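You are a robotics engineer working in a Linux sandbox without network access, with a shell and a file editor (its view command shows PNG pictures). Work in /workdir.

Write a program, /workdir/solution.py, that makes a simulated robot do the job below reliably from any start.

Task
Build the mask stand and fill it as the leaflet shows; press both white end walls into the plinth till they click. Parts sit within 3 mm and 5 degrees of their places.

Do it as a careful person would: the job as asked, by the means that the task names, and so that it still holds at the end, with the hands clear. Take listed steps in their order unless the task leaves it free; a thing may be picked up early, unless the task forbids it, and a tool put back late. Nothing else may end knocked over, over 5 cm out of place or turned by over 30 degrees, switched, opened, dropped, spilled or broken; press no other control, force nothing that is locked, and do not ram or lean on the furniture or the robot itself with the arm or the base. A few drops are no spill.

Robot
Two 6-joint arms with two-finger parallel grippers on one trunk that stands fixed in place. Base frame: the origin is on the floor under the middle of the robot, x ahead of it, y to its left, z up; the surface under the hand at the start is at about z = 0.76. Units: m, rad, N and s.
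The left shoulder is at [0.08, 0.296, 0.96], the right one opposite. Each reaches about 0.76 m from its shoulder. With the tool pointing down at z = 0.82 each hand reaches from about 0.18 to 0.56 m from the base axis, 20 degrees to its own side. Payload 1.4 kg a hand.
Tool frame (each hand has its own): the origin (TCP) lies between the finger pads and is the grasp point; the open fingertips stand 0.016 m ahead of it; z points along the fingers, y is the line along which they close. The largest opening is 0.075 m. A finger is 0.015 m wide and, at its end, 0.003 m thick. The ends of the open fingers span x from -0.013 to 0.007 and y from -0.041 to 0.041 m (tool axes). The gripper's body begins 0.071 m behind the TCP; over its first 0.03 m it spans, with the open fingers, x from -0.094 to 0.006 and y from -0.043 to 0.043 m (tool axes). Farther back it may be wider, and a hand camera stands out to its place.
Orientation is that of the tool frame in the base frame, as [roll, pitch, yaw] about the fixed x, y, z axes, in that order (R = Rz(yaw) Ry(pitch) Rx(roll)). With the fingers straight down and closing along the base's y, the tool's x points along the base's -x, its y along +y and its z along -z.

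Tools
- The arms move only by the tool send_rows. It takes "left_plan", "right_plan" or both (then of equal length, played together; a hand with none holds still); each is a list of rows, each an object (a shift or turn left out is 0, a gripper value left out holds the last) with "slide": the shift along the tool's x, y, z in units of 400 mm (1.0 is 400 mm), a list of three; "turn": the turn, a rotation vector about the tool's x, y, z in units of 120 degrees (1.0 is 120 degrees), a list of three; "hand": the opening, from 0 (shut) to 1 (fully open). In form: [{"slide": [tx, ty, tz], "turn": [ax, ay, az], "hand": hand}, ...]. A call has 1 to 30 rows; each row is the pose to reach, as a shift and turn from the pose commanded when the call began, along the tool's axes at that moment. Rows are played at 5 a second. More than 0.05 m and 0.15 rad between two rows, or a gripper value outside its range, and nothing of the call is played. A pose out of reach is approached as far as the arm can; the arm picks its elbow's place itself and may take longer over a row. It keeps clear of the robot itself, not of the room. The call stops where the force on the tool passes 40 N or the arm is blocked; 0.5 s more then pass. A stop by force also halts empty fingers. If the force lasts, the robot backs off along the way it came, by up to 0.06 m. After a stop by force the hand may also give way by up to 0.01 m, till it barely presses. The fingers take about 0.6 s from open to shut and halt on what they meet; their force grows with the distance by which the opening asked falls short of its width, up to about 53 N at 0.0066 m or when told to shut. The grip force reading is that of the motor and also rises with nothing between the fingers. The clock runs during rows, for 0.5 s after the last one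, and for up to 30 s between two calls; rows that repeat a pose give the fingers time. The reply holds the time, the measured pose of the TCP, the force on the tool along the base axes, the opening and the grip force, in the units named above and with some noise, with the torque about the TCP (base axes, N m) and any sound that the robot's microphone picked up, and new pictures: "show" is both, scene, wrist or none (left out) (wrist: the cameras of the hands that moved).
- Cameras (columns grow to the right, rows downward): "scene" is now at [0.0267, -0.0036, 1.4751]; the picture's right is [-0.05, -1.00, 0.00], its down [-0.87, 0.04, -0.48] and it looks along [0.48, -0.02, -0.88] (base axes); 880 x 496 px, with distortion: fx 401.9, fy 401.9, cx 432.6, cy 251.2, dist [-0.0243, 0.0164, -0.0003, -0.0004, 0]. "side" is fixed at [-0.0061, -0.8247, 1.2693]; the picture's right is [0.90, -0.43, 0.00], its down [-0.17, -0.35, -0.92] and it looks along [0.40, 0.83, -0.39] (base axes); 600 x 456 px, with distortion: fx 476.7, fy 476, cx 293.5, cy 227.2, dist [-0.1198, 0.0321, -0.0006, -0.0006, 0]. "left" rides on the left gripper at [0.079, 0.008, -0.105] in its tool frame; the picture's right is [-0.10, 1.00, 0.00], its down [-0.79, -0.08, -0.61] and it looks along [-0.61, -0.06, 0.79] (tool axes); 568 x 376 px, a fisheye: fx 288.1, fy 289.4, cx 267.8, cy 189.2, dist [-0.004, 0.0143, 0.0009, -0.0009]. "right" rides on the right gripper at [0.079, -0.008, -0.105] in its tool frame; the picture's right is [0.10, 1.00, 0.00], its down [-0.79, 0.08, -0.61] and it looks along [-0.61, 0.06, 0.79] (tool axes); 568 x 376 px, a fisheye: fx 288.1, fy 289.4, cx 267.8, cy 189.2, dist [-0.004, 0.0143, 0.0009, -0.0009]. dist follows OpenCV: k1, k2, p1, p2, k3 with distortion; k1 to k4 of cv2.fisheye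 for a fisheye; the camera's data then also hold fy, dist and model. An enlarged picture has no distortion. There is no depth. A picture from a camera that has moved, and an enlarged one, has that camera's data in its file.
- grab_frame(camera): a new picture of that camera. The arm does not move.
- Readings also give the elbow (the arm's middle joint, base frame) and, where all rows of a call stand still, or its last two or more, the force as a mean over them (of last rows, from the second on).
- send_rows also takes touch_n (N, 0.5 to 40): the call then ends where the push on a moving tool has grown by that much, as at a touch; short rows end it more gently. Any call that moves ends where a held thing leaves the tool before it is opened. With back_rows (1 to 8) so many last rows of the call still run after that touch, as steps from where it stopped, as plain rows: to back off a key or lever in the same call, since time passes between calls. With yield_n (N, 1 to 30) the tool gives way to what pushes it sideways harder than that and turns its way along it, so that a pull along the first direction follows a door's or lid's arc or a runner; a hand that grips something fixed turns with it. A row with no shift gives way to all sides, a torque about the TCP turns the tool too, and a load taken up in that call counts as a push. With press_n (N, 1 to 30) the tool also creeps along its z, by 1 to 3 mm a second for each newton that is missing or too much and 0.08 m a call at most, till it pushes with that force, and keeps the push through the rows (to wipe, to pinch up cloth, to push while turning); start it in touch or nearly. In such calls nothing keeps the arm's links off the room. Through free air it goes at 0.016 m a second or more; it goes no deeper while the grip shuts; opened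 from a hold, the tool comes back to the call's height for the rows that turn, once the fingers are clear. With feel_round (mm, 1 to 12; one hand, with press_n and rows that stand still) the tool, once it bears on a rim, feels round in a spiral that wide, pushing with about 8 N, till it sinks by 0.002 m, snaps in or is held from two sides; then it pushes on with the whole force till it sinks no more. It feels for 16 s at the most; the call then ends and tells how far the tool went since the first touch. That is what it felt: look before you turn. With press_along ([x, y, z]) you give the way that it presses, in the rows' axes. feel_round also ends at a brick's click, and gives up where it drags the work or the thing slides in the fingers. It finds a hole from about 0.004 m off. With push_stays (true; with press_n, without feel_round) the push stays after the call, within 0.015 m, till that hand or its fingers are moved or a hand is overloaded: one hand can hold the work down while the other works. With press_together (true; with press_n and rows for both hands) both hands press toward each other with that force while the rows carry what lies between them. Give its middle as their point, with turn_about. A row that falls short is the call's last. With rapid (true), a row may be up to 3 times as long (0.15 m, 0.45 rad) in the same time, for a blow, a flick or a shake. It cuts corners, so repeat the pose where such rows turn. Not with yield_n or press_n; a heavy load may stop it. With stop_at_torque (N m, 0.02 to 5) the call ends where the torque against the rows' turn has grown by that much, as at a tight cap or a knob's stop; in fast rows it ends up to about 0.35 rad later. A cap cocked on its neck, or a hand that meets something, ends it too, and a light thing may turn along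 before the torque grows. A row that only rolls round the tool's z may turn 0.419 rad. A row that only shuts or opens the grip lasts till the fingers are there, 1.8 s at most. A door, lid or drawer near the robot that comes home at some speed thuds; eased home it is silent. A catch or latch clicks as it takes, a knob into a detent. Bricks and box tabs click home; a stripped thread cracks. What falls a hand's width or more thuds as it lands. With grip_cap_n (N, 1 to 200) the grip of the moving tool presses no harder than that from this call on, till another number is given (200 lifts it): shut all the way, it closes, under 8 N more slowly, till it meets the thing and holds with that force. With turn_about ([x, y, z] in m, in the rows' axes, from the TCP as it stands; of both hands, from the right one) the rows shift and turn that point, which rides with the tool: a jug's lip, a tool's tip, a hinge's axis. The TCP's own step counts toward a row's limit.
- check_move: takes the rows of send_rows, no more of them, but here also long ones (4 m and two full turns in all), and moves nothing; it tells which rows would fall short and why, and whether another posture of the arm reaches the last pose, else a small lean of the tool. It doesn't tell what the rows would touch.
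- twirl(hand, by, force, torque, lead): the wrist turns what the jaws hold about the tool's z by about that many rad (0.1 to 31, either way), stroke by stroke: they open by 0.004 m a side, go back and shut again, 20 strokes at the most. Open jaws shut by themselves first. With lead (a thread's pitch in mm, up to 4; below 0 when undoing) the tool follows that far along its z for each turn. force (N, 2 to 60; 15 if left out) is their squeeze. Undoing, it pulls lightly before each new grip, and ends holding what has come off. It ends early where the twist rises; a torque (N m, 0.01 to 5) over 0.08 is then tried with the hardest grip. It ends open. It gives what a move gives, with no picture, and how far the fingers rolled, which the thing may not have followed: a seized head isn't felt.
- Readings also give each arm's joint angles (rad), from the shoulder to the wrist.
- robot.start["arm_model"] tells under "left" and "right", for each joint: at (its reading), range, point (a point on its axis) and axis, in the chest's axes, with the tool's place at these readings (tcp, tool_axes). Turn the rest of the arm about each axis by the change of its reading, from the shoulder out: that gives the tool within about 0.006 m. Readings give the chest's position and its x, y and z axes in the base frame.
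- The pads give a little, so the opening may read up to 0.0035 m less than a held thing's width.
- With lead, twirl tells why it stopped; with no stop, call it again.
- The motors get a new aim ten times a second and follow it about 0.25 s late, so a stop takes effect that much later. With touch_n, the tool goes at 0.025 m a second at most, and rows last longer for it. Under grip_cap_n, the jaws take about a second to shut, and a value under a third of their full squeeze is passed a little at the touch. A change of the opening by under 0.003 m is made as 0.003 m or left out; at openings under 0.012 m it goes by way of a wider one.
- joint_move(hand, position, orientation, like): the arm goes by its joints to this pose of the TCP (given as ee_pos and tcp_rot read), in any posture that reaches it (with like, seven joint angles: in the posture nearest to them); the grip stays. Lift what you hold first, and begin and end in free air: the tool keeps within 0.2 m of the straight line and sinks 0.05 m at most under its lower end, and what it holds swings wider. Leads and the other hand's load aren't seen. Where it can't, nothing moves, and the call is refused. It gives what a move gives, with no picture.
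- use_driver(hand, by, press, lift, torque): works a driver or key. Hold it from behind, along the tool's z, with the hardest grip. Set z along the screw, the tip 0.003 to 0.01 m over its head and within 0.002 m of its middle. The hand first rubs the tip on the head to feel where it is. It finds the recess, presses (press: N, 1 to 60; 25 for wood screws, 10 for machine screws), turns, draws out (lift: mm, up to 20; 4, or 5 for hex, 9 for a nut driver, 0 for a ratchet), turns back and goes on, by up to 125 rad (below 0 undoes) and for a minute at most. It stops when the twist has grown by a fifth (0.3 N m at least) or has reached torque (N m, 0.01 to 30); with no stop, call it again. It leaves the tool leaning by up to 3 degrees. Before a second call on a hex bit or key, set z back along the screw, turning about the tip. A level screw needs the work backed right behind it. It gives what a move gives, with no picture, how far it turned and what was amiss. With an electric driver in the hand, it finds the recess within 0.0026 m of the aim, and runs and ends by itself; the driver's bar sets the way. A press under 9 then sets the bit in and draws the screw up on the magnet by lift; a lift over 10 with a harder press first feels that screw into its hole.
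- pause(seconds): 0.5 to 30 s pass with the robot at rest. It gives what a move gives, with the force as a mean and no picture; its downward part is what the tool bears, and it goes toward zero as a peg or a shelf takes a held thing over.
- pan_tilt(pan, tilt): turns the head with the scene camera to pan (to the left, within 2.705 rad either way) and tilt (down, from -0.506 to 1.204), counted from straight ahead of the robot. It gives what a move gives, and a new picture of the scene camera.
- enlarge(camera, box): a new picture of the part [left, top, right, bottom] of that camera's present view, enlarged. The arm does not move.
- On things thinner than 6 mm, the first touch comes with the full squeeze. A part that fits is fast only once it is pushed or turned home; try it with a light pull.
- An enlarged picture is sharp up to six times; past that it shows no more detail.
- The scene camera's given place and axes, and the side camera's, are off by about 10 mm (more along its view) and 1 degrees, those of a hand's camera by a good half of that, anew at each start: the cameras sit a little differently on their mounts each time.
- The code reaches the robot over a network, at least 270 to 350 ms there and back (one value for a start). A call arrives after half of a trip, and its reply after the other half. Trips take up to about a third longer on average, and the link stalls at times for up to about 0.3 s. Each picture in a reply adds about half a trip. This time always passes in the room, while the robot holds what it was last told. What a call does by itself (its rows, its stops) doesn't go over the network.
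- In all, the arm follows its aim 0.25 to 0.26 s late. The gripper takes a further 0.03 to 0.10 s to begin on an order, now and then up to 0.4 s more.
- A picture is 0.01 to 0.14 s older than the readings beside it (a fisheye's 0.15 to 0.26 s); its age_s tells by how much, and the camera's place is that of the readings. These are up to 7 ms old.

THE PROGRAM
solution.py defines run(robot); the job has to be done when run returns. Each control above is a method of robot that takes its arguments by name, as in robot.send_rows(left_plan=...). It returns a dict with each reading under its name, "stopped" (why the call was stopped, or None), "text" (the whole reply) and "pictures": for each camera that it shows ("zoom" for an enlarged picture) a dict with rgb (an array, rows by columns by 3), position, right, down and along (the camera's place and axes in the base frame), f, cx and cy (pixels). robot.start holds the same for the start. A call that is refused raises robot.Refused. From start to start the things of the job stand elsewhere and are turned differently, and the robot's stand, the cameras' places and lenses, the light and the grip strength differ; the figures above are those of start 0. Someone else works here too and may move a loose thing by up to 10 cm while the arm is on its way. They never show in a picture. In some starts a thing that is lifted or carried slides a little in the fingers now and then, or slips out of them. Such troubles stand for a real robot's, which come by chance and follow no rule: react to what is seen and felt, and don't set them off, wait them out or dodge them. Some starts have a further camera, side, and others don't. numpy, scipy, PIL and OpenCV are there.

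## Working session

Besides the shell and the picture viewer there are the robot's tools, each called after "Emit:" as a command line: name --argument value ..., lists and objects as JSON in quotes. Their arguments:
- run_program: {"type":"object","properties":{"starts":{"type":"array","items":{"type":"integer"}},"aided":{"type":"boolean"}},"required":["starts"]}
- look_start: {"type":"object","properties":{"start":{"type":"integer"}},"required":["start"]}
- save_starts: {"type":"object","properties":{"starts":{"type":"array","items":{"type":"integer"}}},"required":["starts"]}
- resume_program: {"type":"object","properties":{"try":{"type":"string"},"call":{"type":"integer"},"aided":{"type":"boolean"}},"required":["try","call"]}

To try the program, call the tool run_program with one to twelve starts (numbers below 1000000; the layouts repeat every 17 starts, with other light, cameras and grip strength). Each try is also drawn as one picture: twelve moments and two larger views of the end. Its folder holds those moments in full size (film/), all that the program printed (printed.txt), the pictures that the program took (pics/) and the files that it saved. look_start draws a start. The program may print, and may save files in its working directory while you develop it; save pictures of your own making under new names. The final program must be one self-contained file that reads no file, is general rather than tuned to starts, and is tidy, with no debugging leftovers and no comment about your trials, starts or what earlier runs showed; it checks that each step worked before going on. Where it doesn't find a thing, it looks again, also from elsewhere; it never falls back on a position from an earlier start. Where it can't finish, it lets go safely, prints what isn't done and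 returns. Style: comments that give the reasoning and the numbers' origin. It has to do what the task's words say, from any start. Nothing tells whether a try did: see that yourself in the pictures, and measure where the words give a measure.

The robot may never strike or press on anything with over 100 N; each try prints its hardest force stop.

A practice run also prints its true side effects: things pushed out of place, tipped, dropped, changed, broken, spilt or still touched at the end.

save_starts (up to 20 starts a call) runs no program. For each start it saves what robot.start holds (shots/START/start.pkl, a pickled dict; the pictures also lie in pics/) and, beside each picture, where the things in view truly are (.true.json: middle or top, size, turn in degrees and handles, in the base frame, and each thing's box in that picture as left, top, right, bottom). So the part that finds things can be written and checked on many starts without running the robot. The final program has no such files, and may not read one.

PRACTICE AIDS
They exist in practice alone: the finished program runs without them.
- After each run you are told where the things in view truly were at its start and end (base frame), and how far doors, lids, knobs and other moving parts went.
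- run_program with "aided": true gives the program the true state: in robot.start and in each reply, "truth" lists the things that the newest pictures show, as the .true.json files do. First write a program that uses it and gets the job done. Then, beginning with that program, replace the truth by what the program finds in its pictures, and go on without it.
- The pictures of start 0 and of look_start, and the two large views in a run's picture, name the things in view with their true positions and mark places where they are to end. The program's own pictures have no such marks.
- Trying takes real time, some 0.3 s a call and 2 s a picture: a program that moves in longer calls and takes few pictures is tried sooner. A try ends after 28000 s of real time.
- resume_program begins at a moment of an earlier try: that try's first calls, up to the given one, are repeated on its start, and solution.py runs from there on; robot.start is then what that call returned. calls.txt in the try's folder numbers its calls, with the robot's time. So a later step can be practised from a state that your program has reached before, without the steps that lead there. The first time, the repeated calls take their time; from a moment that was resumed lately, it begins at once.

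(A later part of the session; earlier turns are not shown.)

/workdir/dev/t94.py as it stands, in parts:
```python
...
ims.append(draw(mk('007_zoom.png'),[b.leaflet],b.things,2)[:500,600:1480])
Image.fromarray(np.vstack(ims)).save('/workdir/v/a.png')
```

Emit:
run_program --starts '[312,313,314,315,316,317,318,319,320,321,322,323]' --aided false

```text
start 312: the program ran to its end; ended at 1570 s after 618 calls; force stops 0; side effects: none; picture: runs/073_start312/film.png
truly, at the start (base frame, m): green panel middle [0.35, 0.217, 0.794], turned -90.0 degrees; orange panel middle [0.405, 0.217, 0.8], turned -90.0 degrees; blue panel middle [0.46, 0.217, 0.806], turned -90.0 degrees; yellow mask bundle middle [0.527, 0.175, 0.813], turned 85.0 degrees; blue mask bundle middle [0.587, 0.215, 0.817], turned -90.0 degrees; header rail middle [0.553, -0.051, 0.793], turned -86.0 degrees; grooved end wall middle [0.405, -0.21, 0.836], turned -90.0 degrees; grooved end wall middle [0.405, -0.295, 0.836], turned -90.0 degrees; travel wipe sachet middle [0.403, 0.538, 0.815], turned -78.0 degrees; wet wipe pack middle [0.384, 0.488, 0.785], turned -40.0 degrees; travel wipe sachet middle [0.333, 0.666, 0.766], turned -126.0 degrees; travel wipe sachet middle [0.353, 0.697, 0.778], turned -114.0 degrees; wet wipe pack middle [0.464, 0.559, 0.785], turned -37.0 degrees; wet wipe pack middle [0.552, 0.509, 0.836], turned -7.0 degrees; wet wipe pack middle [0.547, 0.648, 0.834], turned -165.0 degrees; wet wipe pack middle [0.514, 0.656, 0.785], turned -33.0 degrees
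truly, at the end (base frame, m): green panel middle [0.377, -0.03, 0.816], turned -90.0 degrees; orange panel middle [0.424, -0.029, 0.822], turned -90.0 degrees; blue panel middle [0.471, -0.029, 0.828], turned -90.0 degrees; yellow mask bundle middle [0.401, -0.03, 0.835], turned 90.0 degrees; blue mask bundle middle [0.447, -0.03, 0.839], turned -90.0 degrees; header rail middle [0.424, -0.029, 0.911], turned -90.0 degrees; grooved end wall middle [0.424, 0.068, 0.844], turned -90.0 degrees; grooved end wall middle [0.424, -0.128, 0.844], turned -90.0 degrees; travel wipe sachet middle [0.403, 0.538, 0.815], turned -78.0 degrees; wet wipe pack middle [0.384, 0.488, 0.785], turned -40.0 degrees; wet wipe pack middle [0.552, 0.509, 0.836], turned -7.0 degrees; wet wipe pack middle [0.464, 0.559, 0.785], turned -37.0 degrees; wet wipe pack middle [0.547, 0.648, 0.834], turned -165.0 degrees; travel wipe sachet middle [0.333, 0.666, 0.766], turned -126.0 degrees; wet wipe pack middle [0.642, 0.565, 0.876], turned -88.0 degrees; travel wipe sachet middle [0.353, 0.697, 0.778], turned -114.0 degrees
truly, parts that move: kitchen scale tare button slides from 0 (shut) to 2 (open) mm: -0 at the start, -0 to -0 on the way, -0 at the end

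start 313: the program ran to its end; ended at 1621 s after 646 calls; force stops 0; side effects: none; picture: runs/073_start313/film.png
truly, at the start (base frame, m): green panel middle [0.25, 0.218, 0.794], turned -90.0 degrees; orange panel middle [0.305, 0.218, 0.8], turned -90.0 degrees; blue panel middle [0.36, 0.217, 0.806], turned -90.0 degrees; yellow mask bundle middle [0.468, -0.076, 0.813], turned -137.0 degrees; blue mask bundle middle [0.503, 0.2, 0.817], turned 50.0 degrees; header rail middle [0.36, -0.337, 0.793], turned 177.0 degrees; grooved end wall middle [0.305, -0.21, 0.836], turned -90.0 degrees; grooved end wall middle [0.333, -0.294, 0.836], turned -89.0 degrees; wet wipe pack middle [0.284, 0.488, 0.785], turned -40.0 degrees; wet wipe pack middle [0.452, 0.509, 0.836], turned -7.0 degrees; travel wipe sachet middle [0.303, 0.538, 0.815], turned -78.0 degrees; kitchen scale tare button middle [0.504, -0.555, 0.779], slid to -0.0 (shut 0.0, open 0.002); mask stand plinth middle [0.325, -0.03, 0.782], turned -90.0 degrees; grey parts board middle [0.365, -0.02, 0.773], turned -90.0 degrees; wet wipe pack middle [0.364, 0.559, 0.785], turned -37.0 degrees; wet wipe pack middle [0.558, 0.462, 0.785], turned -4.0 degrees
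truly, at the end (base frame, m): green panel middle [0.277, -0.031, 0.816], turned -90.0 degrees; orange panel middle [0.324, -0.03, 0.822], turned -90.0 degrees; blue panel middle [0.372, -0.03, 0.828], turned -90.0 degrees; yellow mask bundle middle [0.301, -0.03, 0.835], turned -90.0 degrees; blue mask bundle middle [0.347, -0.03, 0.839], turned -90.0 degrees; header rail middle [0.325, -0.03, 0.911], turned -90.0 degrees; grooved end wall middle [0.325, 0.068, 0.844], turned -90.0 degrees; grooved end wall middle [0.324, -0.128, 0.844], turned -90.0 degrees; wet wipe pack middle [0.452, 0.509, 0.836], turned -7.0 degrees; travel wipe sachet middle [0.303, 0.538, 0.815], turned -78.0 degrees; wet wipe pack middle [0.284, 0.488, 0.785], turned -40.0 degrees; wet wipe pack middle [0.542, 0.565, 0.876], turned -88.0 degrees; wet wipe pack middle [0.364, 0.559, 0.785], turned -37.0 degrees; wet wipe pack middle [0.447, 0.648, 0.834], turned -165.0 degrees; kitchen scale tare button middle [0.504, -0.555, 0.779], slid to -0.0 (shut 0.0, open 0.002); wet wipe pack middle [0.558, 0.462, 0.785], turned -4.0 degrees
truly, parts that move: kitchen scale tare button slides from 0 (shut) to 2 (open) mm: -0 at the start, -0 to -0 on the way, -0 at the end

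start 314: the program ran to its end; ended at 1594 s after 617 calls; force stops 0; side effects: none; picture: runs/073_start314/film.png
truly, at the start (base frame, m): green panel middle [0.35, 0.167, 0.794], turned -90.0 degrees; orange panel middle [0.405, 0.167, 0.8], turned -90.0 degrees; blue panel middle [0.46, 0.167, 0.806], turned -90.0 degrees; yellow mask bundle middle [0.54, 0.211, 0.813], turned -91.0 degrees; blue mask bundle middle [0.609, 0.068, 0.817], turned -106.0 degrees; header rail middle [0.653, -0.268, 0.766], turned 87.0 degrees; grooved end wall middle [0.405, -0.26, 0.836], turned -90.0 degrees; grooved end wall middle [0.405, -0.345, 0.836], turned -90.0 degrees; travel wipe sachet middle [0.403, 0.488, 0.815], turned -78.0 degrees; wet wipe pack middle [0.384, 0.438, 0.785], turned -40.0 degrees; mask stand plinth middle [0.425, -0.08, 0.782], turned -90.0 degrees; travel wipe sachet middle [0.333, 0.616, 0.766], turned -126.0 degrees; wet wipe pack middle [0.464, 0.509, 0.785], turned -37.0 degrees; travel wipe sachet middle [0.353, 0.647, 0.778], turned -114.0 degrees; grey parts board middle [0.465, -0.07, 0.773], turned -90.0 degrees; wet wipe pack middle [0.552, 0.459, 0.836], turned -7.0 degrees
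truly, at the end (base frame, m): green panel middle [0.377, -0.08, 0.816], turned -90.0 degrees; orange panel middle [0.424, -0.08, 0.822], turned -90.0 degrees; blue panel middle [0.472, -0.08, 0.828], turned -90.0 degrees; yellow mask bundle middle [0.401, -0.08, 0.835], turned -90.0 degrees; blue mask bundle middle [0.448, -0.08, 0.839], turned -90.0 degrees; header rail middle [0.424, -0.081, 0.911], turned 90.0 degrees; grooved end wall middle [0.424, 0.018, 0.844], turned -90.0 degrees; grooved end wall middle [0.424, -0.178, 0.844], turned -90.0 degrees; travel wipe sachet middle [0.403, 0.488, 0.815], turned -78.0 degrees; wet wipe pack middle [0.384, 0.438, 0.785], turned -40.0 degrees; wet wipe pack middle [0.464, 0.509, 0.785], turned -37.0 degrees; wet wipe pack middle [0.552, 0.459, 0.836], turned -7.0 degrees; travel wipe sachet middle [0.333, 0.616, 0.766], turned -126.0 degrees; wet wipe pack middle [0.547, 0.598, 0.834], turned -165.0 degrees; travel wipe sachet middle [0.353, 0.647, 0.778], turned -114.0 degrees; wet wipe pack middle [0.514, 0.606, 0.785], turned -33.0 degrees
truly, parts that move: kitchen scale tare button slides from 0 (shut) to 2 (open) mm: -0 at the start, -0 to -0 on the way, -0 at the end

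start 315: the program ran to its end; ended at 1823 s after 736 calls; force stops 0; side effects: none; picture: runs/073_start315/film.png
truly, at the start (base frame, m): green panel middle [0.35, 0.117, 0.794], turned -90.0 degrees; orange panel middle [0.405, 0.117, 0.8], turned -90.0 degrees; blue panel middle [0.46, 0.117, 0.806], turned -90.0 degrees; yellow mask bundle middle [0.603, -0.12, 0.813], turned 92.0 degrees; blue mask bundle middle [0.612, 0.089, 0.817], turned 71.0 degrees; header rail middle [0.541, -0.28, 0.793], turned -94.0 degrees; grooved end wall middle [0.405, -0.31, 0.836], turned -90.0 degrees; grooved end wall middle [0.405, -0.395, 0.836], turned -90.0 degrees; mask stand plinth middle [0.425, -0.13, 0.782], turned -90.0 degrees; grey parts board middle [0.465, -0.12, 0.773], turned -90.0 degrees; wet wipe pack middle [0.384, 0.388, 0.785], turned -40.0 degrees; travel wipe sachet middle [0.403, 0.438, 0.815], turned -78.0 degrees; wet wipe pack middle [0.552, 0.409, 0.836], turned -7.0 degrees; wet wipe pack middle [0.464, 0.459, 0.785], turned -37.0 degrees
truly, at the end (base frame, m): green panel middle [0.377, -0.13, 0.816], turned -90.0 degrees; orange panel middle [0.423, -0.13, 0.822], turned -90.0 degrees; blue panel middle [0.471, -0.129, 0.828], turned -90.0 degrees; yellow mask bundle middle [0.401, -0.129, 0.835], turned 91.0 degrees; blue mask bundle middle [0.448, -0.129, 0.839], turned 91.0 degrees; header rail middle [0.424, -0.129, 0.911], turned -90.0 degrees; grooved end wall middle [0.423, -0.032, 0.844], turned -90.0 degrees; grooved end wall middle [0.424, -0.228, 0.844], turned -90.0 degrees; travel wipe sachet middle [0.403, 0.438, 0.815], turned -78.0 degrees; wet wipe pack middle [0.384, 0.388, 0.785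], turned -40.0 degrees; wet wipe pack middle [0.464, 0.459, 0.785], turned -37.0 degrees; travel wipe sachet middle [0.333, 0.566, 0.766], turned -126.0 degrees; travel wipe sachet middle [0.353, 0.597, 0.778], turned -114.0 degrees; wet wipe pack middle [0.552, 0.409, 0.836], turned -7.0 degrees; wet wipe pack middle [0.547, 0.548, 0.834], turned -165.0 degrees; wet wipe pack middle [0.514, 0.556, 0.785], turned -33.0 degrees
truly, parts that move: kitchen scale tare button slides from 0 (shut) to 2 (open) mm: -0 at the start, -0 to -0 on the way, -0 at the end

start 316: the program ran to its end; ended at 1545 s after 607 calls; force stops 0; side effects: none; picture: runs/073_start316/film.png
truly, at the start (base frame, m): green panel middle [0.35, 0.167, 0.794], turned -90.0 degrees; orange panel middle [0.405, 0.167, 0.8], turned -90.0 degrees; blue panel middle [0.46, 0.167, 0.806], turned -90.0 degrees; yellow mask bundle middle [0.523, 0.165, 0.813], turned -90.0 degrees; blue mask bundle middle [0.611, 0.063, 0.817], turned 93.0 degrees; header rail middle [0.325, -0.274, 0.793], turned -92.0 degrees; grooved end wall middle [0.405, -0.26, 0.836], turned -90.0 degrees; grooved end wall middle [0.405, -0.345, 0.836], turned -90.0 degrees; mask stand plinth middle [0.425, -0.08, 0.782], turned -90.0 degrees; grey parts board middle [0.465, -0.07, 0.773], turned -90.0 degrees; wet wipe pack middle [0.384, 0.438, 0.785], turned -40.0 degrees; travel wipe sachet middle [0.403, 0.488, 0.815], turned -78.0 degrees; wet wipe pack middle [0.552, 0.459, 0.836], turned -7.0 degrees
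truly, at the end (base frame, m): green panel middle [0.377, -0.078, 0.816], turned -91.0 degrees; orange panel middle [0.423, -0.08, 0.822], turned -91.0 degrees; blue panel middle [0.471, -0.08, 0.828], turned -91.0 degrees; yellow mask bundle middle [0.4, -0.08, 0.835], turned -91.0 degrees; blue mask bundle middle [0.447, -0.079, 0.839], turned 89.0 degrees; header rail middle [0.424, -0.079, 0.911], turned 89.0 degrees; grooved end wall middle [0.425, 0.019, 0.844], turned -91.0 degrees; grooved end wall middle [0.422, -0.177, 0.844], turned -91.0 degrees; travel wipe sachet middle [0.403, 0.488, 0.815], turned -78.0 degrees; wet wipe pack middle [0.384, 0.438, 0.785], turned -40.0 degrees; wet wipe pack middle [0.464, 0.509, 0.785], turned -37.0 degrees; wet wipe pack middle [0.552, 0.459, 0.836], turned -7.0 degrees; travel wipe sachet middle [0.333, 0.616, 0.766], turned -126.0 degrees; travel wipe sachet middle [0.353, 0.647, 0.778], turned -114.0 degrees; wet wipe pack middle [0.547, 0.598, 0.834], turned -165.0 degrees; wet wipe pack middle [0.514, 0.606, 0.785], turned -33.0 degrees
truly, parts that move: kitchen scale tare button slides from 0 (shut) to 2 (open) mm: -0 at the start, -0 to -0 on the way, -0 at the end

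start 317: the program ran to its end; ended at 1815 s after 725 calls; force stops 0; side effects: none; picture: runs/073_start317/film.png
truly, at the start (base frame, m): green panel middle [0.4, 0.167, 0.794], turned -90.0 degrees; orange panel middle [0.455, 0.167, 0.8], turned -90.0 degrees; blue panel middle [0.51, 0.167, 0.806], turned -90.0 degrees; yellow mask bundle middle [0.576, 0.219, 0.813], turned 97.0 degrees; blue mask bundle middle [0.637, 0.165, 0.817], turned -90.0 degrees; header rail middle [0.697, -0.185, 0.773], turned 106.0 degrees; grooved end wall middle [0.455, -0.26, 0.836], turned -90.0 degrees; grooved end wall middle [0.455, -0.345, 0.836], turned -90.0 degrees; mask stand plinth middle [0.475, -0.08, 0.782], turned -90.0 degrees; grey parts board middle [0.515, -0.07, 0.773], turned -90.0 degrees; wet wipe pack middle [0.434, 0.438, 0.785], turned -40.0 degrees; travel wipe sachet middle [0.453, 0.488, 0.815], turned -78.0 degrees
truly, at the end (base frame, m): green panel middle [0.427, -0.08, 0.816], turned -90.0 degrees; orange panel middle [0.474, -0.08, 0.822], turned -90.0 degrees; blue panel middle [0.521, -0.08, 0.828], turned -90.0 degrees; yellow mask bundle middle [0.45, -0.08, 0.835], turned 90.0 degrees; blue mask bundle middle [0.499, -0.08, 0.839], turned -89.0 degrees; header rail middle [0.474, -0.08, 0.911], turned -90.0 degrees; grooved end wall middle [0.474, 0.018, 0.844], turned -90.0 degrees; grooved end wall middle [0.475, -0.178, 0.844], turned -90.0 degrees; travel wipe sachet middle [0.453, 0.488, 0.815], turned -78.0 degrees; wet wipe pack middle [0.434, 0.438, 0.785], turned -40.0 degrees; wet wipe pack middle [0.514, 0.509, 0.785], turned -37.0 degrees; travel wipe sachet middle [0.383, 0.616, 0.766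], turned -126.0 degrees; travel wipe sachet middle [0.403, 0.647, 0.778], turned -114.0 degrees; wet wipe pack middle [0.602, 0.459, 0.836], turned -7.0 degrees; wet wipe pack middle [0.597, 0.598, 0.834], turned -165.0 degrees; wet wipe pack middle [0.564, 0.606, 0.785], turned -33.0 degrees
truly, parts that move: kitchen scale tare button slides from 0 (shut) to 2 (open) mm: -0 at the start, -0 to -0 on the way, -0 at the end

start 318: the program ran to its end; ended at 1380 s after 575 calls; force stops 0; side effects: none; picture: runs/073_start318/film.png
truly, at the start (base frame, m): green panel middle [0.3, 0.217, 0.794], turned -90.0 degrees; orange panel middle [0.355, 0.217, 0.8], turned -90.0 degrees; blue panel middle [0.41, 0.217, 0.806], turned -90.0 degrees; yellow mask bundle middle [0.612, 0.021, 0.784], turned -91.0 degrees; blue mask bundle middle [0.499, 0.218, 0.817], turned -111.0 degrees; header rail middle [0.607, -0.221, 0.766], turned 85.0 degrees; grooved end wall middle [0.355, -0.21, 0.836], turned -90.0 degrees; grooved end wall middle [0.355, -0.295, 0.836], turned -90.0 degrees; mask stand plinth middle [0.375, -0.03, 0.782], turned -90.0 degrees; wet wipe pack middle [0.334, 0.488, 0.785], turned -40.0 degrees; grey parts board middle [0.415, -0.02, 0.773], turned -90.0 degrees; travel wipe sachet middle [0.353, 0.538, 0.815], turned -78.0 degrees; kitchen scale tare button middle [0.554, -0.555, 0.779], slid to -0.0 (shut 0.0, open 0.002); wet wipe pack middle [0.502, 0.509, 0.836], turned -7.0 degrees; wet wipe pack middle [0.414, 0.559, 0.785], turned -37.0 degrees; kitchen scale middle [0.64, -0.5, 0.769], turned -90.0 degrees
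truly, at the end (base frame, m): green panel middle [0.327, -0.029, 0.816], turned -90.0 degrees; orange panel middle [0.374, -0.03, 0.822], turned -90.0 degrees; blue panel middle [0.421, -0.03, 0.828], turned -90.0 degrees; yellow mask bundle middle [0.35, -0.03, 0.835], turned -90.0 degrees; blue mask bundle middle [0.398, -0.03, 0.839], turned 90.0 degrees; header rail middle [0.374, -0.03, 0.911], turned 90.0 degrees; grooved end wall middle [0.374, 0.068, 0.844], turned -90.0 degrees; grooved end wall middle [0.374, -0.128, 0.844], turned -90.0 degrees; travel wipe sachet middle [0.353, 0.538, 0.815], turned -78.0 degrees; wet wipe pack middle [0.502, 0.509, 0.836], turned -7.0 degrees; wet wipe pack middle [0.334, 0.488, 0.785], turned -40.0 degrees; wet wipe pack middle [0.414, 0.559, 0.785], turned -37.0 degrees; wet wipe pack middle [0.592, 0.565, 0.876], turned -88.0 degrees; wet wipe pack middle [0.497, 0.648, 0.834], turned -165.0 degrees; kitchen scale tare button middle [0.554, -0.555, 0.779], slid to -0.0 (shut 0.0, open 0.002); wet wipe pack middle [0.464, 0.656, 0.785], turned -33.0 degrees
truly, parts that move: kitchen scale tare button slides from 0 (shut) to 2 (open) mm: -0 at the start, -0 to -0 on the way, -0 at the end

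start 319: the program ran to its end; ended at 1602 s after 676 calls; force stops 0; side effects: none; picture: runs/073_start319/film.png
truly, at the start (base frame, m): green panel middle [0.25, 0.267, 0.794], turned -90.0 degrees; orange panel middle [0.305, 0.267, 0.8], turned -90.0 degrees; blue panel middle [0.36, 0.267, 0.806], turned -90.0 degrees; yellow mask bundle middle [0.447, 0.244, 0.813], turned 69.0 degrees; blue mask bundle middle [0.57, 0.271, 0.79], turned 87.0 degrees; header rail middle [0.413, -0.248, 0.793], turned 92.0 degrees; grooved end wall middle [0.305, -0.16, 0.836], turned -90.0 degrees; grooved end wall middle [0.305, -0.245, 0.836], turned -90.0 degrees; mask stand plinth middle [0.325, 0.02, 0.782], turned -90.0 degrees; grey parts board middle [0.365, 0.03, 0.773], turned -90.0 degrees; wet wipe pack middle [0.284, 0.538, 0.785], turned -40.0 degrees; travel wipe sachet middle [0.303, 0.588, 0.815], turned -78.0 degrees; wet wipe pack middle [0.452, 0.559, 0.836], turned -7.0 degrees; wet wipe pack middle [0.364, 0.609, 0.785], turned -37.0 degrees; wet wipe pack middle [0.558, 0.512, 0.785], turned -4.0 degrees; mask stand leaflet middle [0.694, 0.043, 0.893], turned -91.0 degrees
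truly, at the end (base frame, m): green panel middle [0.278, 0.019, 0.816], turned -90.0 degrees; orange panel middle [0.325, 0.019, 0.822], turned -90.0 degrees; blue panel middle [0.372, 0.019, 0.828], turned -90.0 degrees; yellow mask bundle middle [0.302, 0.019, 0.835], turned -90.0 degrees; blue mask bundle middle [0.349, 0.019, 0.839], turned 90.0 degrees; header rail middle [0.324, 0.02, 0.911], turned 90.0 degrees; grooved end wall middle [0.325, 0.118, 0.844], turned -90.0 degrees; grooved end wall middle [0.324, -0.078, 0.844], turned -90.0 degrees; wet wipe pack middle [0.452, 0.559, 0.836], turned -7.0 degrees; travel wipe sachet middle [0.303, 0.588, 0.815], turned -78.0 degrees; wet wipe pack middle [0.284, 0.538, 0.785], turned -40.0 degrees; wet wipe pack middle [0.364, 0.609, 0.785], turned -37.0 degrees; wet wipe pack middle [0.542, 0.615, 0.876], turned -88.0 degrees; kitchen scale tare button middle [0.504, -0.505, 0.779], slid to -0.0 (shut 0.0, open 0.002); wet wipe pack middle [0.447, 0.698, 0.834], turned -165.0 degrees; wet wipe pack middle [0.558, 0.512, 0.785], turned -4.0 degrees
truly, parts that move: kitchen scale tare button slides from 0 (shut) to 2 (open) mm: -0 at the start, -0 to -0 on the way, -0 at the end

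start 320: the program ran to its end; ended at 1227 s after 505 calls; force stops 0; side effects: none; picture: runs/073_start320/film.png
truly, at the start (base frame, m): green panel middle [0.25, 0.218, 0.794], turned -90.0 degrees; orange panel middle [0.305, 0.217, 0.8], turned -90.0 degrees; blue panel middle [0.36, 0.217, 0.806], turned -90.0 degrees; yellow mask bundle middle [0.5, 0.268, 0.813], turned 83.0 degrees; blue mask bundle middle [0.489, 0.08, 0.817], turned 75.0 degrees; header rail middle [0.409, -0.333, 0.793], turned -85.0 degrees; grooved end wall middle [0.305, -0.21, 0.836], turned -90.0 degrees; grooved end wall middle [0.333, -0.294, 0.836], turned -89.0 degrees; mask stand plinth middle [0.325, -0.03, 0.782], turned -90.0 degrees; grey parts board middle [0.365, -0.02, 0.773], turned -90.0 degrees; wet wipe pack middle [0.284, 0.488, 0.785], turned -40.0 degrees; wet wipe pack middle [0.452, 0.509, 0.836], turned -7.0 degrees; travel wipe sachet middle [0.303, 0.538, 0.815], turned -78.0 degrees; wet wipe pack middle [0.364, 0.559, 0.785], turned -37.0 degrees; wet wipe pack middle [0.558, 0.462, 0.785], turned -4.0 degrees; wet wipe pack middle [0.542, 0.565, 0.876], turned -87.0 degrees
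truly, at the end (base frame, m): green panel middle [0.278, -0.031, 0.816], turned -90.0 degrees; orange panel middle [0.325, -0.03, 0.822], turned -90.0 degrees; blue panel middle [0.372, -0.03, 0.828], turned -90.0 degrees; yellow mask bundle middle [0.301, -0.031, 0.835], turned -90.0 degrees; blue mask bundle middle [0.348, -0.03, 0.839], turned 90.0 degrees; header rail middle [0.325, -0.03, 0.911], turned 90.0 degrees; grooved end wall middle [0.325, 0.068, 0.844], turned -90.0 degrees; grooved end wall middle [0.325, -0.128, 0.844], turned -90.0 degrees; wet wipe pack middle [0.452, 0.509, 0.836], turned -7.0 degrees; travel wipe sachet middle [0.303, 0.538, 0.815], turned -78.0 degrees; wet wipe pack middle [0.284, 0.488, 0.785], turned -40.0 degrees; wet wipe pack middle [0.542, 0.565, 0.876], turned -87.0 degrees; wet wipe pack middle [0.364, 0.559, 0.785], turned -37.0 degrees; wet wipe pack middle [0.447, 0.648, 0.834], turned -165.0 degrees; kitchen scale tare button middle [0.504, -0.555, 0.779], slid to -0.0 (shut 0.0, open 0.002); wet wipe pack middle [0.414, 0.656, 0.785], turned -33.0 degrees
truly, parts that move: kitchen scale tare button slides from 0 (shut) to 2 (open) mm: -0 at the start, -0 to -0 on the way, -0 at the end

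start 321: the program ran to its end; ended at 2502 s after 1026 calls; force stops 0; side effects: none; picture: runs/073_start321/film.png
truly, at the start (base frame, m): green panel middle [0.4, 0.317, 0.794], turned -90.0 degrees; orange panel middle [0.455, 0.317, 0.8], turned -90.0 degrees; blue panel middle [0.51, 0.318, 0.806], turned -90.0 degrees; yellow mask bundle middle [0.708, 0.13, 0.789], turned -90.0 degrees; blue mask bundle middle [0.654, 0.405, 0.817], turned -85.0 degrees; header rail middle [0.535, -0.258, 0.793], turned -14.0 degrees; grooved end wall middle [0.455, -0.11, 0.836], turned -90.0 degrees; grooved end wall middle [0.455, -0.195, 0.836], turned -90.0 degrees; wet wipe pack middle [0.434, 0.588, 0.785], turned -40.0 degrees; mask stand plinth middle [0.475, 0.07, 0.782], turned -90.0 degrees; grey parts board middle [0.515, 0.08, 0.773], turned -90.0 degrees; travel wipe sachet middle [0.453, 0.638, 0.815], turned -78.0 degrees; kitchen scale tare button middle [0.654, -0.455, 0.779], slid to -0.0 (shut 0.0, open 0.002); packing card middle [0.6, -0.61, 0.76], turned -86.0 degrees
truly, at the end (base frame, m): green panel middle [0.426, 0.07, 0.816], turned -90.0 degrees; orange panel middle [0.473, 0.07, 0.822], turned -90.0 degrees; blue panel middle [0.52, 0.071, 0.828], turned -90.0 degrees; yellow mask bundle middle [0.449, 0.071, 0.835], turned -90.0 degrees; blue mask bundle middle [0.496, 0.071, 0.839], turned 91.0 degrees; header rail middle [0.472, 0.07, 0.911], turned 90.0 degrees; grooved end wall middle [0.472, 0.168, 0.844], turned -89.0 degrees; grooved end wall middle [0.473, -0.028, 0.844], turned -89.0 degrees; wet wipe pack middle [0.434, 0.588, 0.785], turned -40.0 degrees; travel wipe sachet middle [0.453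, 0.638, 0.815], turned -78.0 degrees; wet wipe pack middle [0.602, 0.609, 0.836], turned -7.0 degrees; wet wipe pack middle [0.514, 0.659, 0.785], turned -37.0 degrees; packing card middle [0.6, -0.61, 0.76], turned -86.0 degrees; travel wipe sachet middle [0.383, 0.766, 0.766], turned -126.0 degrees; kitchen scale tare button middle [0.654, -0.455, 0.779], slid to -0.0 (shut 0.0, open 0.002); travel wipe sachet middle [0.403, 0.797, 0.778], turned -114.0 degrees
truly, parts that move: kitchen scale tare button slides from 0 (shut) to 2 (open) mm: -0 at the start, -0 to -0 on the way, -0 at the end

start 322: the program ran to its end; ended at 1546 s after 603 calls; force stops 0; side effects: none; picture: runs/073_start322/film.png
truly, at the start (base frame, m): green panel middle [0.25, 0.317, 0.794], turned -90.0 degrees; orange panel middle [0.305, 0.317, 0.8], turned -90.0 degrees; blue panel middle [0.36, 0.317, 0.806], turned -90.0 degrees; yellow mask bundle middle [0.423, 0.315, 0.813], turned -90.0 degrees; blue mask bundle middle [0.589, 0.372, 0.782], turned -114.0 degrees; header rail middle [0.562, -0.152, 0.766], turned 82.0 degrees; grooved end wall middle [0.305, -0.11, 0.836], turned -90.0 degrees; grooved end wall middle [0.305, -0.195, 0.836], turned -90.0 degrees; mask stand plinth middle [0.325, 0.07, 0.782], turned -90.0 degrees; grey parts board middle [0.365, 0.08, 0.773], turned -90.0 degrees; wet wipe pack middle [0.284, 0.588, 0.785], turned -40.0 degrees; travel wipe sachet middle [0.303, 0.638, 0.815], turned -78.0 degrees; wet wipe pack middle [0.452, 0.609, 0.836], turned -7.0 degrees
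truly, at the end (base frame, m): green panel middle [0.278, 0.07, 0.816], turned -90.0 degrees; orange panel middle [0.325, 0.07, 0.822], turned -90.0 degrees; blue panel middle [0.371, 0.071, 0.828], turned -90.0 degrees; yellow mask bundle middle [0.302, 0.07, 0.835], turned 90.0 degrees; blue mask bundle middle [0.349, 0.07, 0.839], turned 90.0 degrees; header rail middle [0.325, 0.07, 0.911], turned -90.0 degrees; grooved end wall middle [0.325, 0.168, 0.844], turned -90.0 degrees; grooved end wall middle [0.325, -0.028, 0.844], turned -90.0 degrees; wet wipe pack middle [0.452, 0.609, 0.836], turned -7.0 degrees; travel wipe sachet middle [0.303, 0.638, 0.815], turned -78.0 degrees; wet wipe pack middle [0.284, 0.588, 0.785], turned -40.0 degrees; kitchen scale tare button middle [0.504, -0.455, 0.779], slid to -0.0 (shut 0.0, open 0.002); wet wipe pack middle [0.364, 0.659, 0.785], turned -37.0 degrees; wet wipe pack middle [0.542, 0.665, 0.876], turned -87.0 degrees; packing card middle [0.45, -0.61, 0.76], turned -86.0 degrees; wet wipe pack middle [0.558, 0.562, 0.785], turned -4.0 degrees
truly, parts that move: kitchen scale tare button slides from 0 (shut) to 2 (open) mm: -0 at the start, -0 to -0 on the way, -0 at the end

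start 323: the program ran to its end; ended at 1346 s after 545 calls; force stops 0; side effects: none; picture: runs/073_start323/film.png
truly, at the start (base frame, m): green panel middle [0.25, 0.218, 0.794], turned -90.0 degrees; orange panel middle [0.305, 0.217, 0.8], turned -90.0 degrees; blue panel middle [0.36, 0.217, 0.806], turned -90.0 degrees; yellow mask bundle middle [0.453, 0.19, 0.813], turned -103.0 degrees; blue mask bundle middle [0.566, 0.182, 0.776], turned -90.0 degrees; header rail middle [0.511, -0.326, 0.793], turned -16.0 degrees; grooved end wall middle [0.305, -0.21, 0.836], turned -90.0 degrees; grooved end wall middle [0.321, -0.294, 0.836], turned -87.0 degrees; mask stand plinth middle [0.325, -0.03, 0.782], turned -90.0 degrees; grey parts board middle [0.365, -0.02, 0.773], turned -90.0 degrees; wet wipe pack middle [0.284, 0.488, 0.785], turned -40.0 degrees; travel wipe sachet middle [0.303, 0.538, 0.815], turned -78.0 degrees; wet wipe pack middle [0.452, 0.509, 0.836], turned -7.0 degrees; wet wipe pack middle [0.364, 0.559, 0.785], turned -37.0 degrees; wet wipe pack middle [0.558, 0.462, 0.785], turned -4.0 degrees
truly, at the end (base frame, m): green panel middle [0.278, -0.03, 0.816], turned -90.0 degrees; orange panel middle [0.325, -0.03, 0.822], turned -90.0 degrees; blue panel middle [0.372, -0.03, 0.828], turned -90.0 degrees; yellow mask bundle middle [0.301, -0.031, 0.835], turned -90.0 degrees; blue mask bundle middle [0.348, -0.03, 0.839], turned -90.0 degrees; header rail middle [0.324, -0.03, 0.911], turned 90.0 degrees; grooved end wall middle [0.325, 0.068, 0.844], turned -90.0 degrees; grooved end wall middle [0.324, -0.128, 0.844], turned -90.0 degrees; wet wipe pack middle [0.452, 0.509, 0.836], turned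 -7.0 degrees; travel wipe sachet middle [0.303, 0.538, 0.815], turned -78.0 degrees; wet wipe pack middle [0.284, 0.488, 0.785], turned -40.0 degrees; wet wipe pack middle [0.542, 0.565, 0.876], turned -88.0 degrees; wet wipe pack middle [0.364, 0.559, 0.785], turned -37.0 degrees; wet wipe pack middle [0.447, 0.648, 0.834], turned -165.0 degrees; kitchen scale tare button middle [0.504, -0.555, 0.779], slid to -0.0 (shut 0.0, open 0.002); wet wipe pack middle [0.414, 0.656, 0.785], turned -33.0 degrees
truly, parts that move: kitchen scale tare button slides from 0 (shut) to 2 (open) mm: -0 at the start, -0 to -0 on the way, -0 at the end
```

```bash
cd /workdir; cp solution.py dev/single_v4.py; ls runs/073_start321 runs/073_start321/film; for d in runs/073_*; do echo "$d: printed=[$(cat $d/printed.txt | tr '\n' ' ' | cut -c1-200)]"; done; head -5 runs/073_start321/calls.txt | cut -c1-250
```

```text
runs/073_start321:
calls.txt
film
film.png
pics
printed.txt
solution.py

runs/073_start321/film:
00_0s.png
01_90s.png
02_161s.png
03_231s.png
04_385s.png
05_591s.png
06_904s.png
07_1180s.png
08_1458s.png
09_1708s.png
10_2102s.png
11_2502s.png
runs/073_start312: printed=[]
runs/073_start313: printed=[]
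runs/073_start314: printed=[]
runs/073_start315: printed=[]
runs/073_start316: printed=[]
runs/073_start317: printed=[]
runs/073_start318: printed=[]
runs/073_start319: printed=[]
runs/073_start320: printed=[]
runs/073_start321: printed=[]
runs/073_start322: printed=[]
runs/073_start323: printed=[]
1 0.9 s joint_move
2 6.8 s send_rows
3 7.9 s joint_move
4 13.6 s send_rows
5 13.9 s enlarge
```

View /workdir/runs/073_start321/film.png

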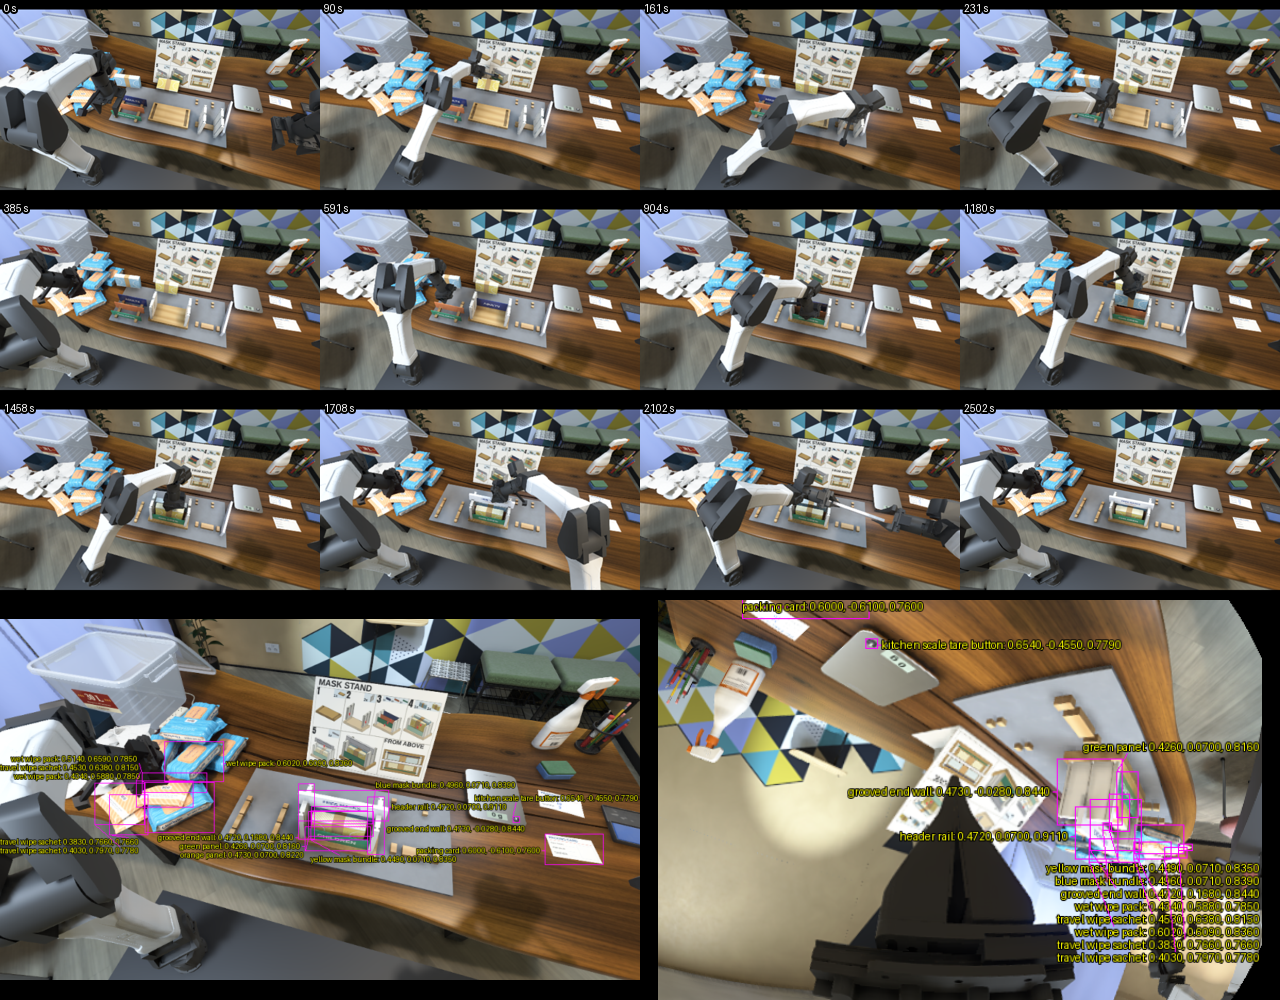

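```bash
cd /workdir; grep -n '"pause"' solution.py; for d in runs/073_*; do echo "$d: $(awk '{print $4}' $d/calls.txt | sort | uniq -c | tr '\n' ' ' | tr -s ' ') pauses at: $(grep pause $d/calls.txt | awk '{printf "%d ", $2}')"; done; awk 'NF>4' runs/073_*/calls.txt | head; ls runs/073_start321/pics | head -5; ls runs/073_start321/pics | wc -l
```

```text
2493:    arm.note(bench.robot.call("pause", seconds=0.8))
2847:    arm.note(bench.robot.call("pause", seconds=1.0))
runs/073_start312:  282 enlarge 2 joint_move 14 pause 320 send_rows  pauses at: 105 328 515 637 770 899 1001 1028 1120 1167 1224 1339 1351 1404 
runs/073_start313:  268 enlarge 3 joint_move 14 pause 361 send_rows  pauses at: 130 249 451 573 619 624 900 1109 1193 1258 1367 1383 1403 1463 
runs/073_start314:  274 enlarge 2 joint_move 14 pause 327 send_rows  pauses at: 105 315 518 642 772 944 1077 1189 1208 1235 1325 1328 1392 1437 
runs/073_start315:  313 enlarge 2 joint_move 22 pause 399 send_rows  pauses at: 105 124 127 153 256 444 566 641 658 859 1077 1121 1206 1234 1293 1342 1490 1515 1541 1567 1580 1683 
runs/073_start316:  261 enlarge 5 joint_move 14 pause 327 send_rows  pauses at: 110 221 419 542 668 987 992 995 1044 1141 1206 1296 1316 1379 
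runs/073_start317:  304 enlarge 2 joint_move 20 pause 399 send_rows  pauses at: 105 273 474 589 700 923 967 1015 1116 1137 1227 1273 1321 1434 1460 1483 1509 1535 1617 1659 
runs/073_start318:  273 enlarge 2 joint_move 12 pause 288 send_rows  pauses at: 168 288 463 578 704 824 920 969 1076 1088 1167 1211 
runs/073_start319:  290 enlarge 2 joint_move 19 pause 365 send_rows  pauses at: 173 298 490 610 723 929 1028 1054 1074 1124 1218 1240 1256 1278 1300 1339 1343 1368 1431 
runs/073_start320:  246 enlarge 2 joint_move 10 pause 247 send_rows  pauses at: 111 227 411 537 654 772 867 926 1014 1065 
runs/073_start321:  443 enlarge 2 joint_move 32 pause 549 send_rows  pauses at: 175 294 488 605 691 708 833 952 955 1022 1068 1117 1225 1308 1352 1399 1499 1550 1602 1606 1715 1717 1840 1882 1935 1939 2070 2115 2183 2187 2305 2350 
runs/073_start322:  285 enlarge 2 joint_move 12 pause 304 send_rows  pauses at: 283 391 595 716 849 971 1068 1081 1136 1234 1315 1364 
runs/073_start323:  256 enlarge 2 joint_move 11 pause 276 send_rows  pauses at: 170 259 436 555 676 888 986 1036 1130 1150 1201 
000_left.json
000_left.png
000_right.json
000_right.png
000_scene.json
894
```

```bash
cd /workdir; sed -n 2480,2500p solution.py; python3 - <<'E'
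import glob
for d in sorted(glob.glob('runs/073_*')):
    L=[l.split() for l in open(d+'/calls.txt')]
    out=[]
    for i,l in enumerate(L):
        if l[3]=='pause':
            for j in range(i+1,min(i+5,len(L))):
                if L[j][3]=='enlarge': break
                if L[j][3]=='pause' and float(L[j][1])-float(l[1])<9: out.append((int(l[0]),l[1])); break
    print(d,out,'joint_move at',[l[0] for l in L if l[3]=='joint_move'][2:])
E
ls runs/073_start321/pics | sed -n 9,20p
```

```text
        home_in(bench, arm, part, closing, [1.5])


def shut_on(bench, arm, part, hold):
    """Shut the fingers on a part and make sure that they hold it. The pads
    bring it into their plane; within that, it stays as it was met."""
    off = gap(at(), inverse(part.T @ hold) @ arm.hand) * [1, 0, 1, 0, 1, 0]
    arm.grip = hold @ nudged(at(), off)
    gentle = part in bench.bundles or part in bench.panels and arm.width > 0.01
    for _ in range(2):
        with suppress(Trouble):  # a part that rocks may halt them
            arm.set_opening(0, grip_cap_n=GENTLE_GRIP if gentle else 200)
            break
    arm.note(bench.robot.call("pause", seconds=0.8))
    if not arm.holds():
        raise Trouble(f"the fingers missed the {part.name}")
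    arm.load, part.T = part, arm.hand @ inverse(arm.grip)


def draw_into_line(arm, part, hold, lean):
    """Tip a bundle into line with a leaning hand, 4 degrees at a time, and
runs/073_start312 [] joint_move at []
runs/073_start313 [(226, '619.7')] joint_move at ['277']
runs/073_start314 [(519, '1325.0')] joint_move at []
runs/073_start315 [(36, '124.3')] joint_move at []
runs/073_start316 [(383, '987.0'), (385, '992.1')] joint_move at ['312', '350', '386']
runs/073_start317 [] joint_move at []
runs/073_start318 [] joint_move at []
runs/073_start319 [(564, '1339.5')] joint_move at []
runs/073_start320 [] joint_move at []
runs/073_start321 [(385, '952.5'), (670, '1602.6'), (714, '1715.2'), (801, '1935.8'), (899, '2183.6')] joint_move at []
runs/073_start322 [] joint_move at []
runs/073_start323 [] joint_move at []
007_zoom.json
007_zoom.png
008_zoom.json
008_zoom.png
012_zoom.json
012_zoom.png
013_zoom.json
013_zoom.png
019_zoom.json
019_zoom.png
020_zoom.json
020_zoom.png
```

```bash
cd /workdir; cat > dev/around.py <<'E'
import sys,glob,cv2,numpy as np
rows=[]
for a in sys.argv[1:]:
    s,n=a.split(':'); n=int(n)
    fs=sorted((int(f.split('/')[-1].split('_')[0]),f) for f in glob.glob(f'/workdir/runs/{s}/pics/*_zoom.png'))
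    pick=[x for x in fs if x[0]<n][-3:]+[x for x in fs if x[0]>n][:3]
    ims=[]
    for k,f in pick:
        im=cv2.imread(f); sc=min(300/im.shape[1],220/im.shape[0]); im=cv2.resize(im,None,fx=sc,fy=sc,interpolation=cv2.INTER_AREA)
        im=np.pad(im,((0,222-im.shape[0]),(0,302-im.shape[1]),(0,0)))
        cv2.putText(im,f'{s[-3:]}:{k}',(3,16),0,.55,(0,0,255),2); ims.append(im)
    rows.append(np.hstack(ims))
cv2.imwrite('/workdir/v/a.png',np.vstack(rows))
E
python3 dev/around.py 073_start313:226 073_start314:519 073_start315:36 073_start316:383 073_start319:564
```

```text
(no output)
```

View /workdir/v/a.png

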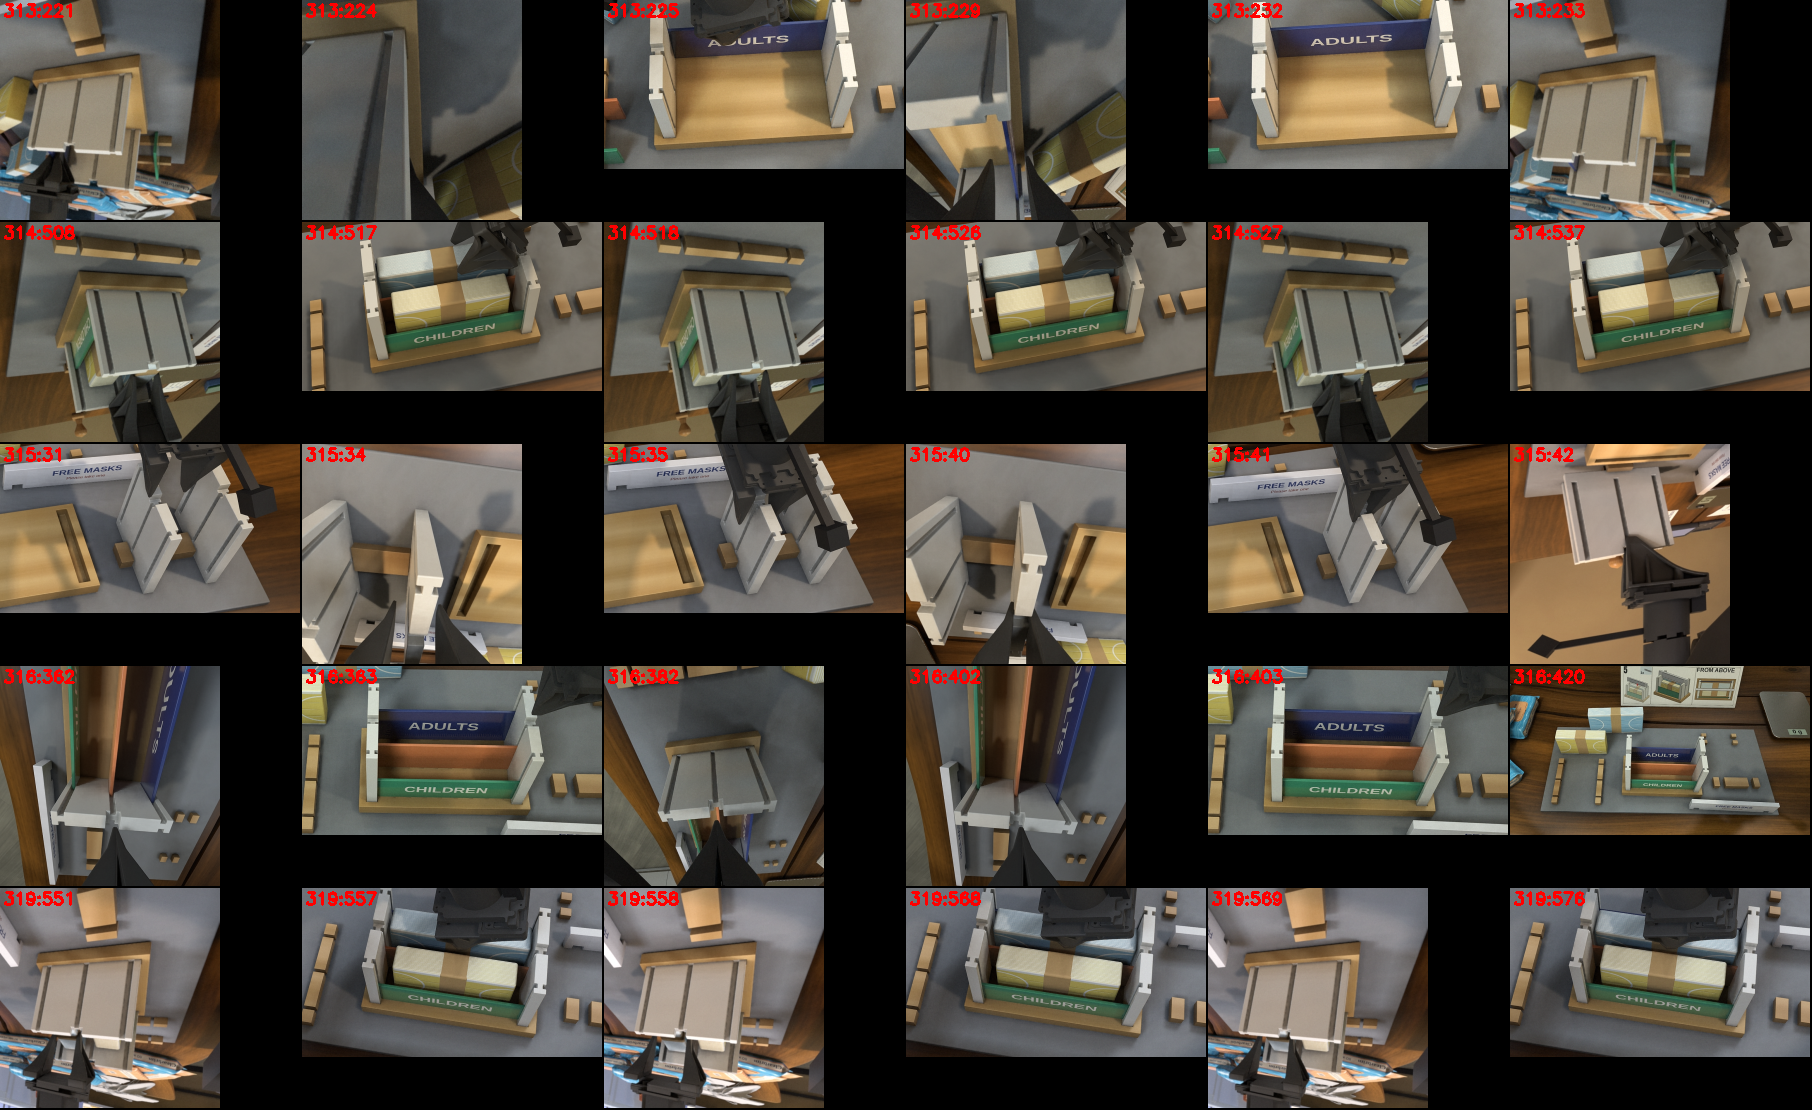

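```bash
cd /workdir; python3 dev/around.py 073_start321:385 073_start321:670 073_start321:714 073_start321:801 073_start321:899
```

```text
(no output)
```

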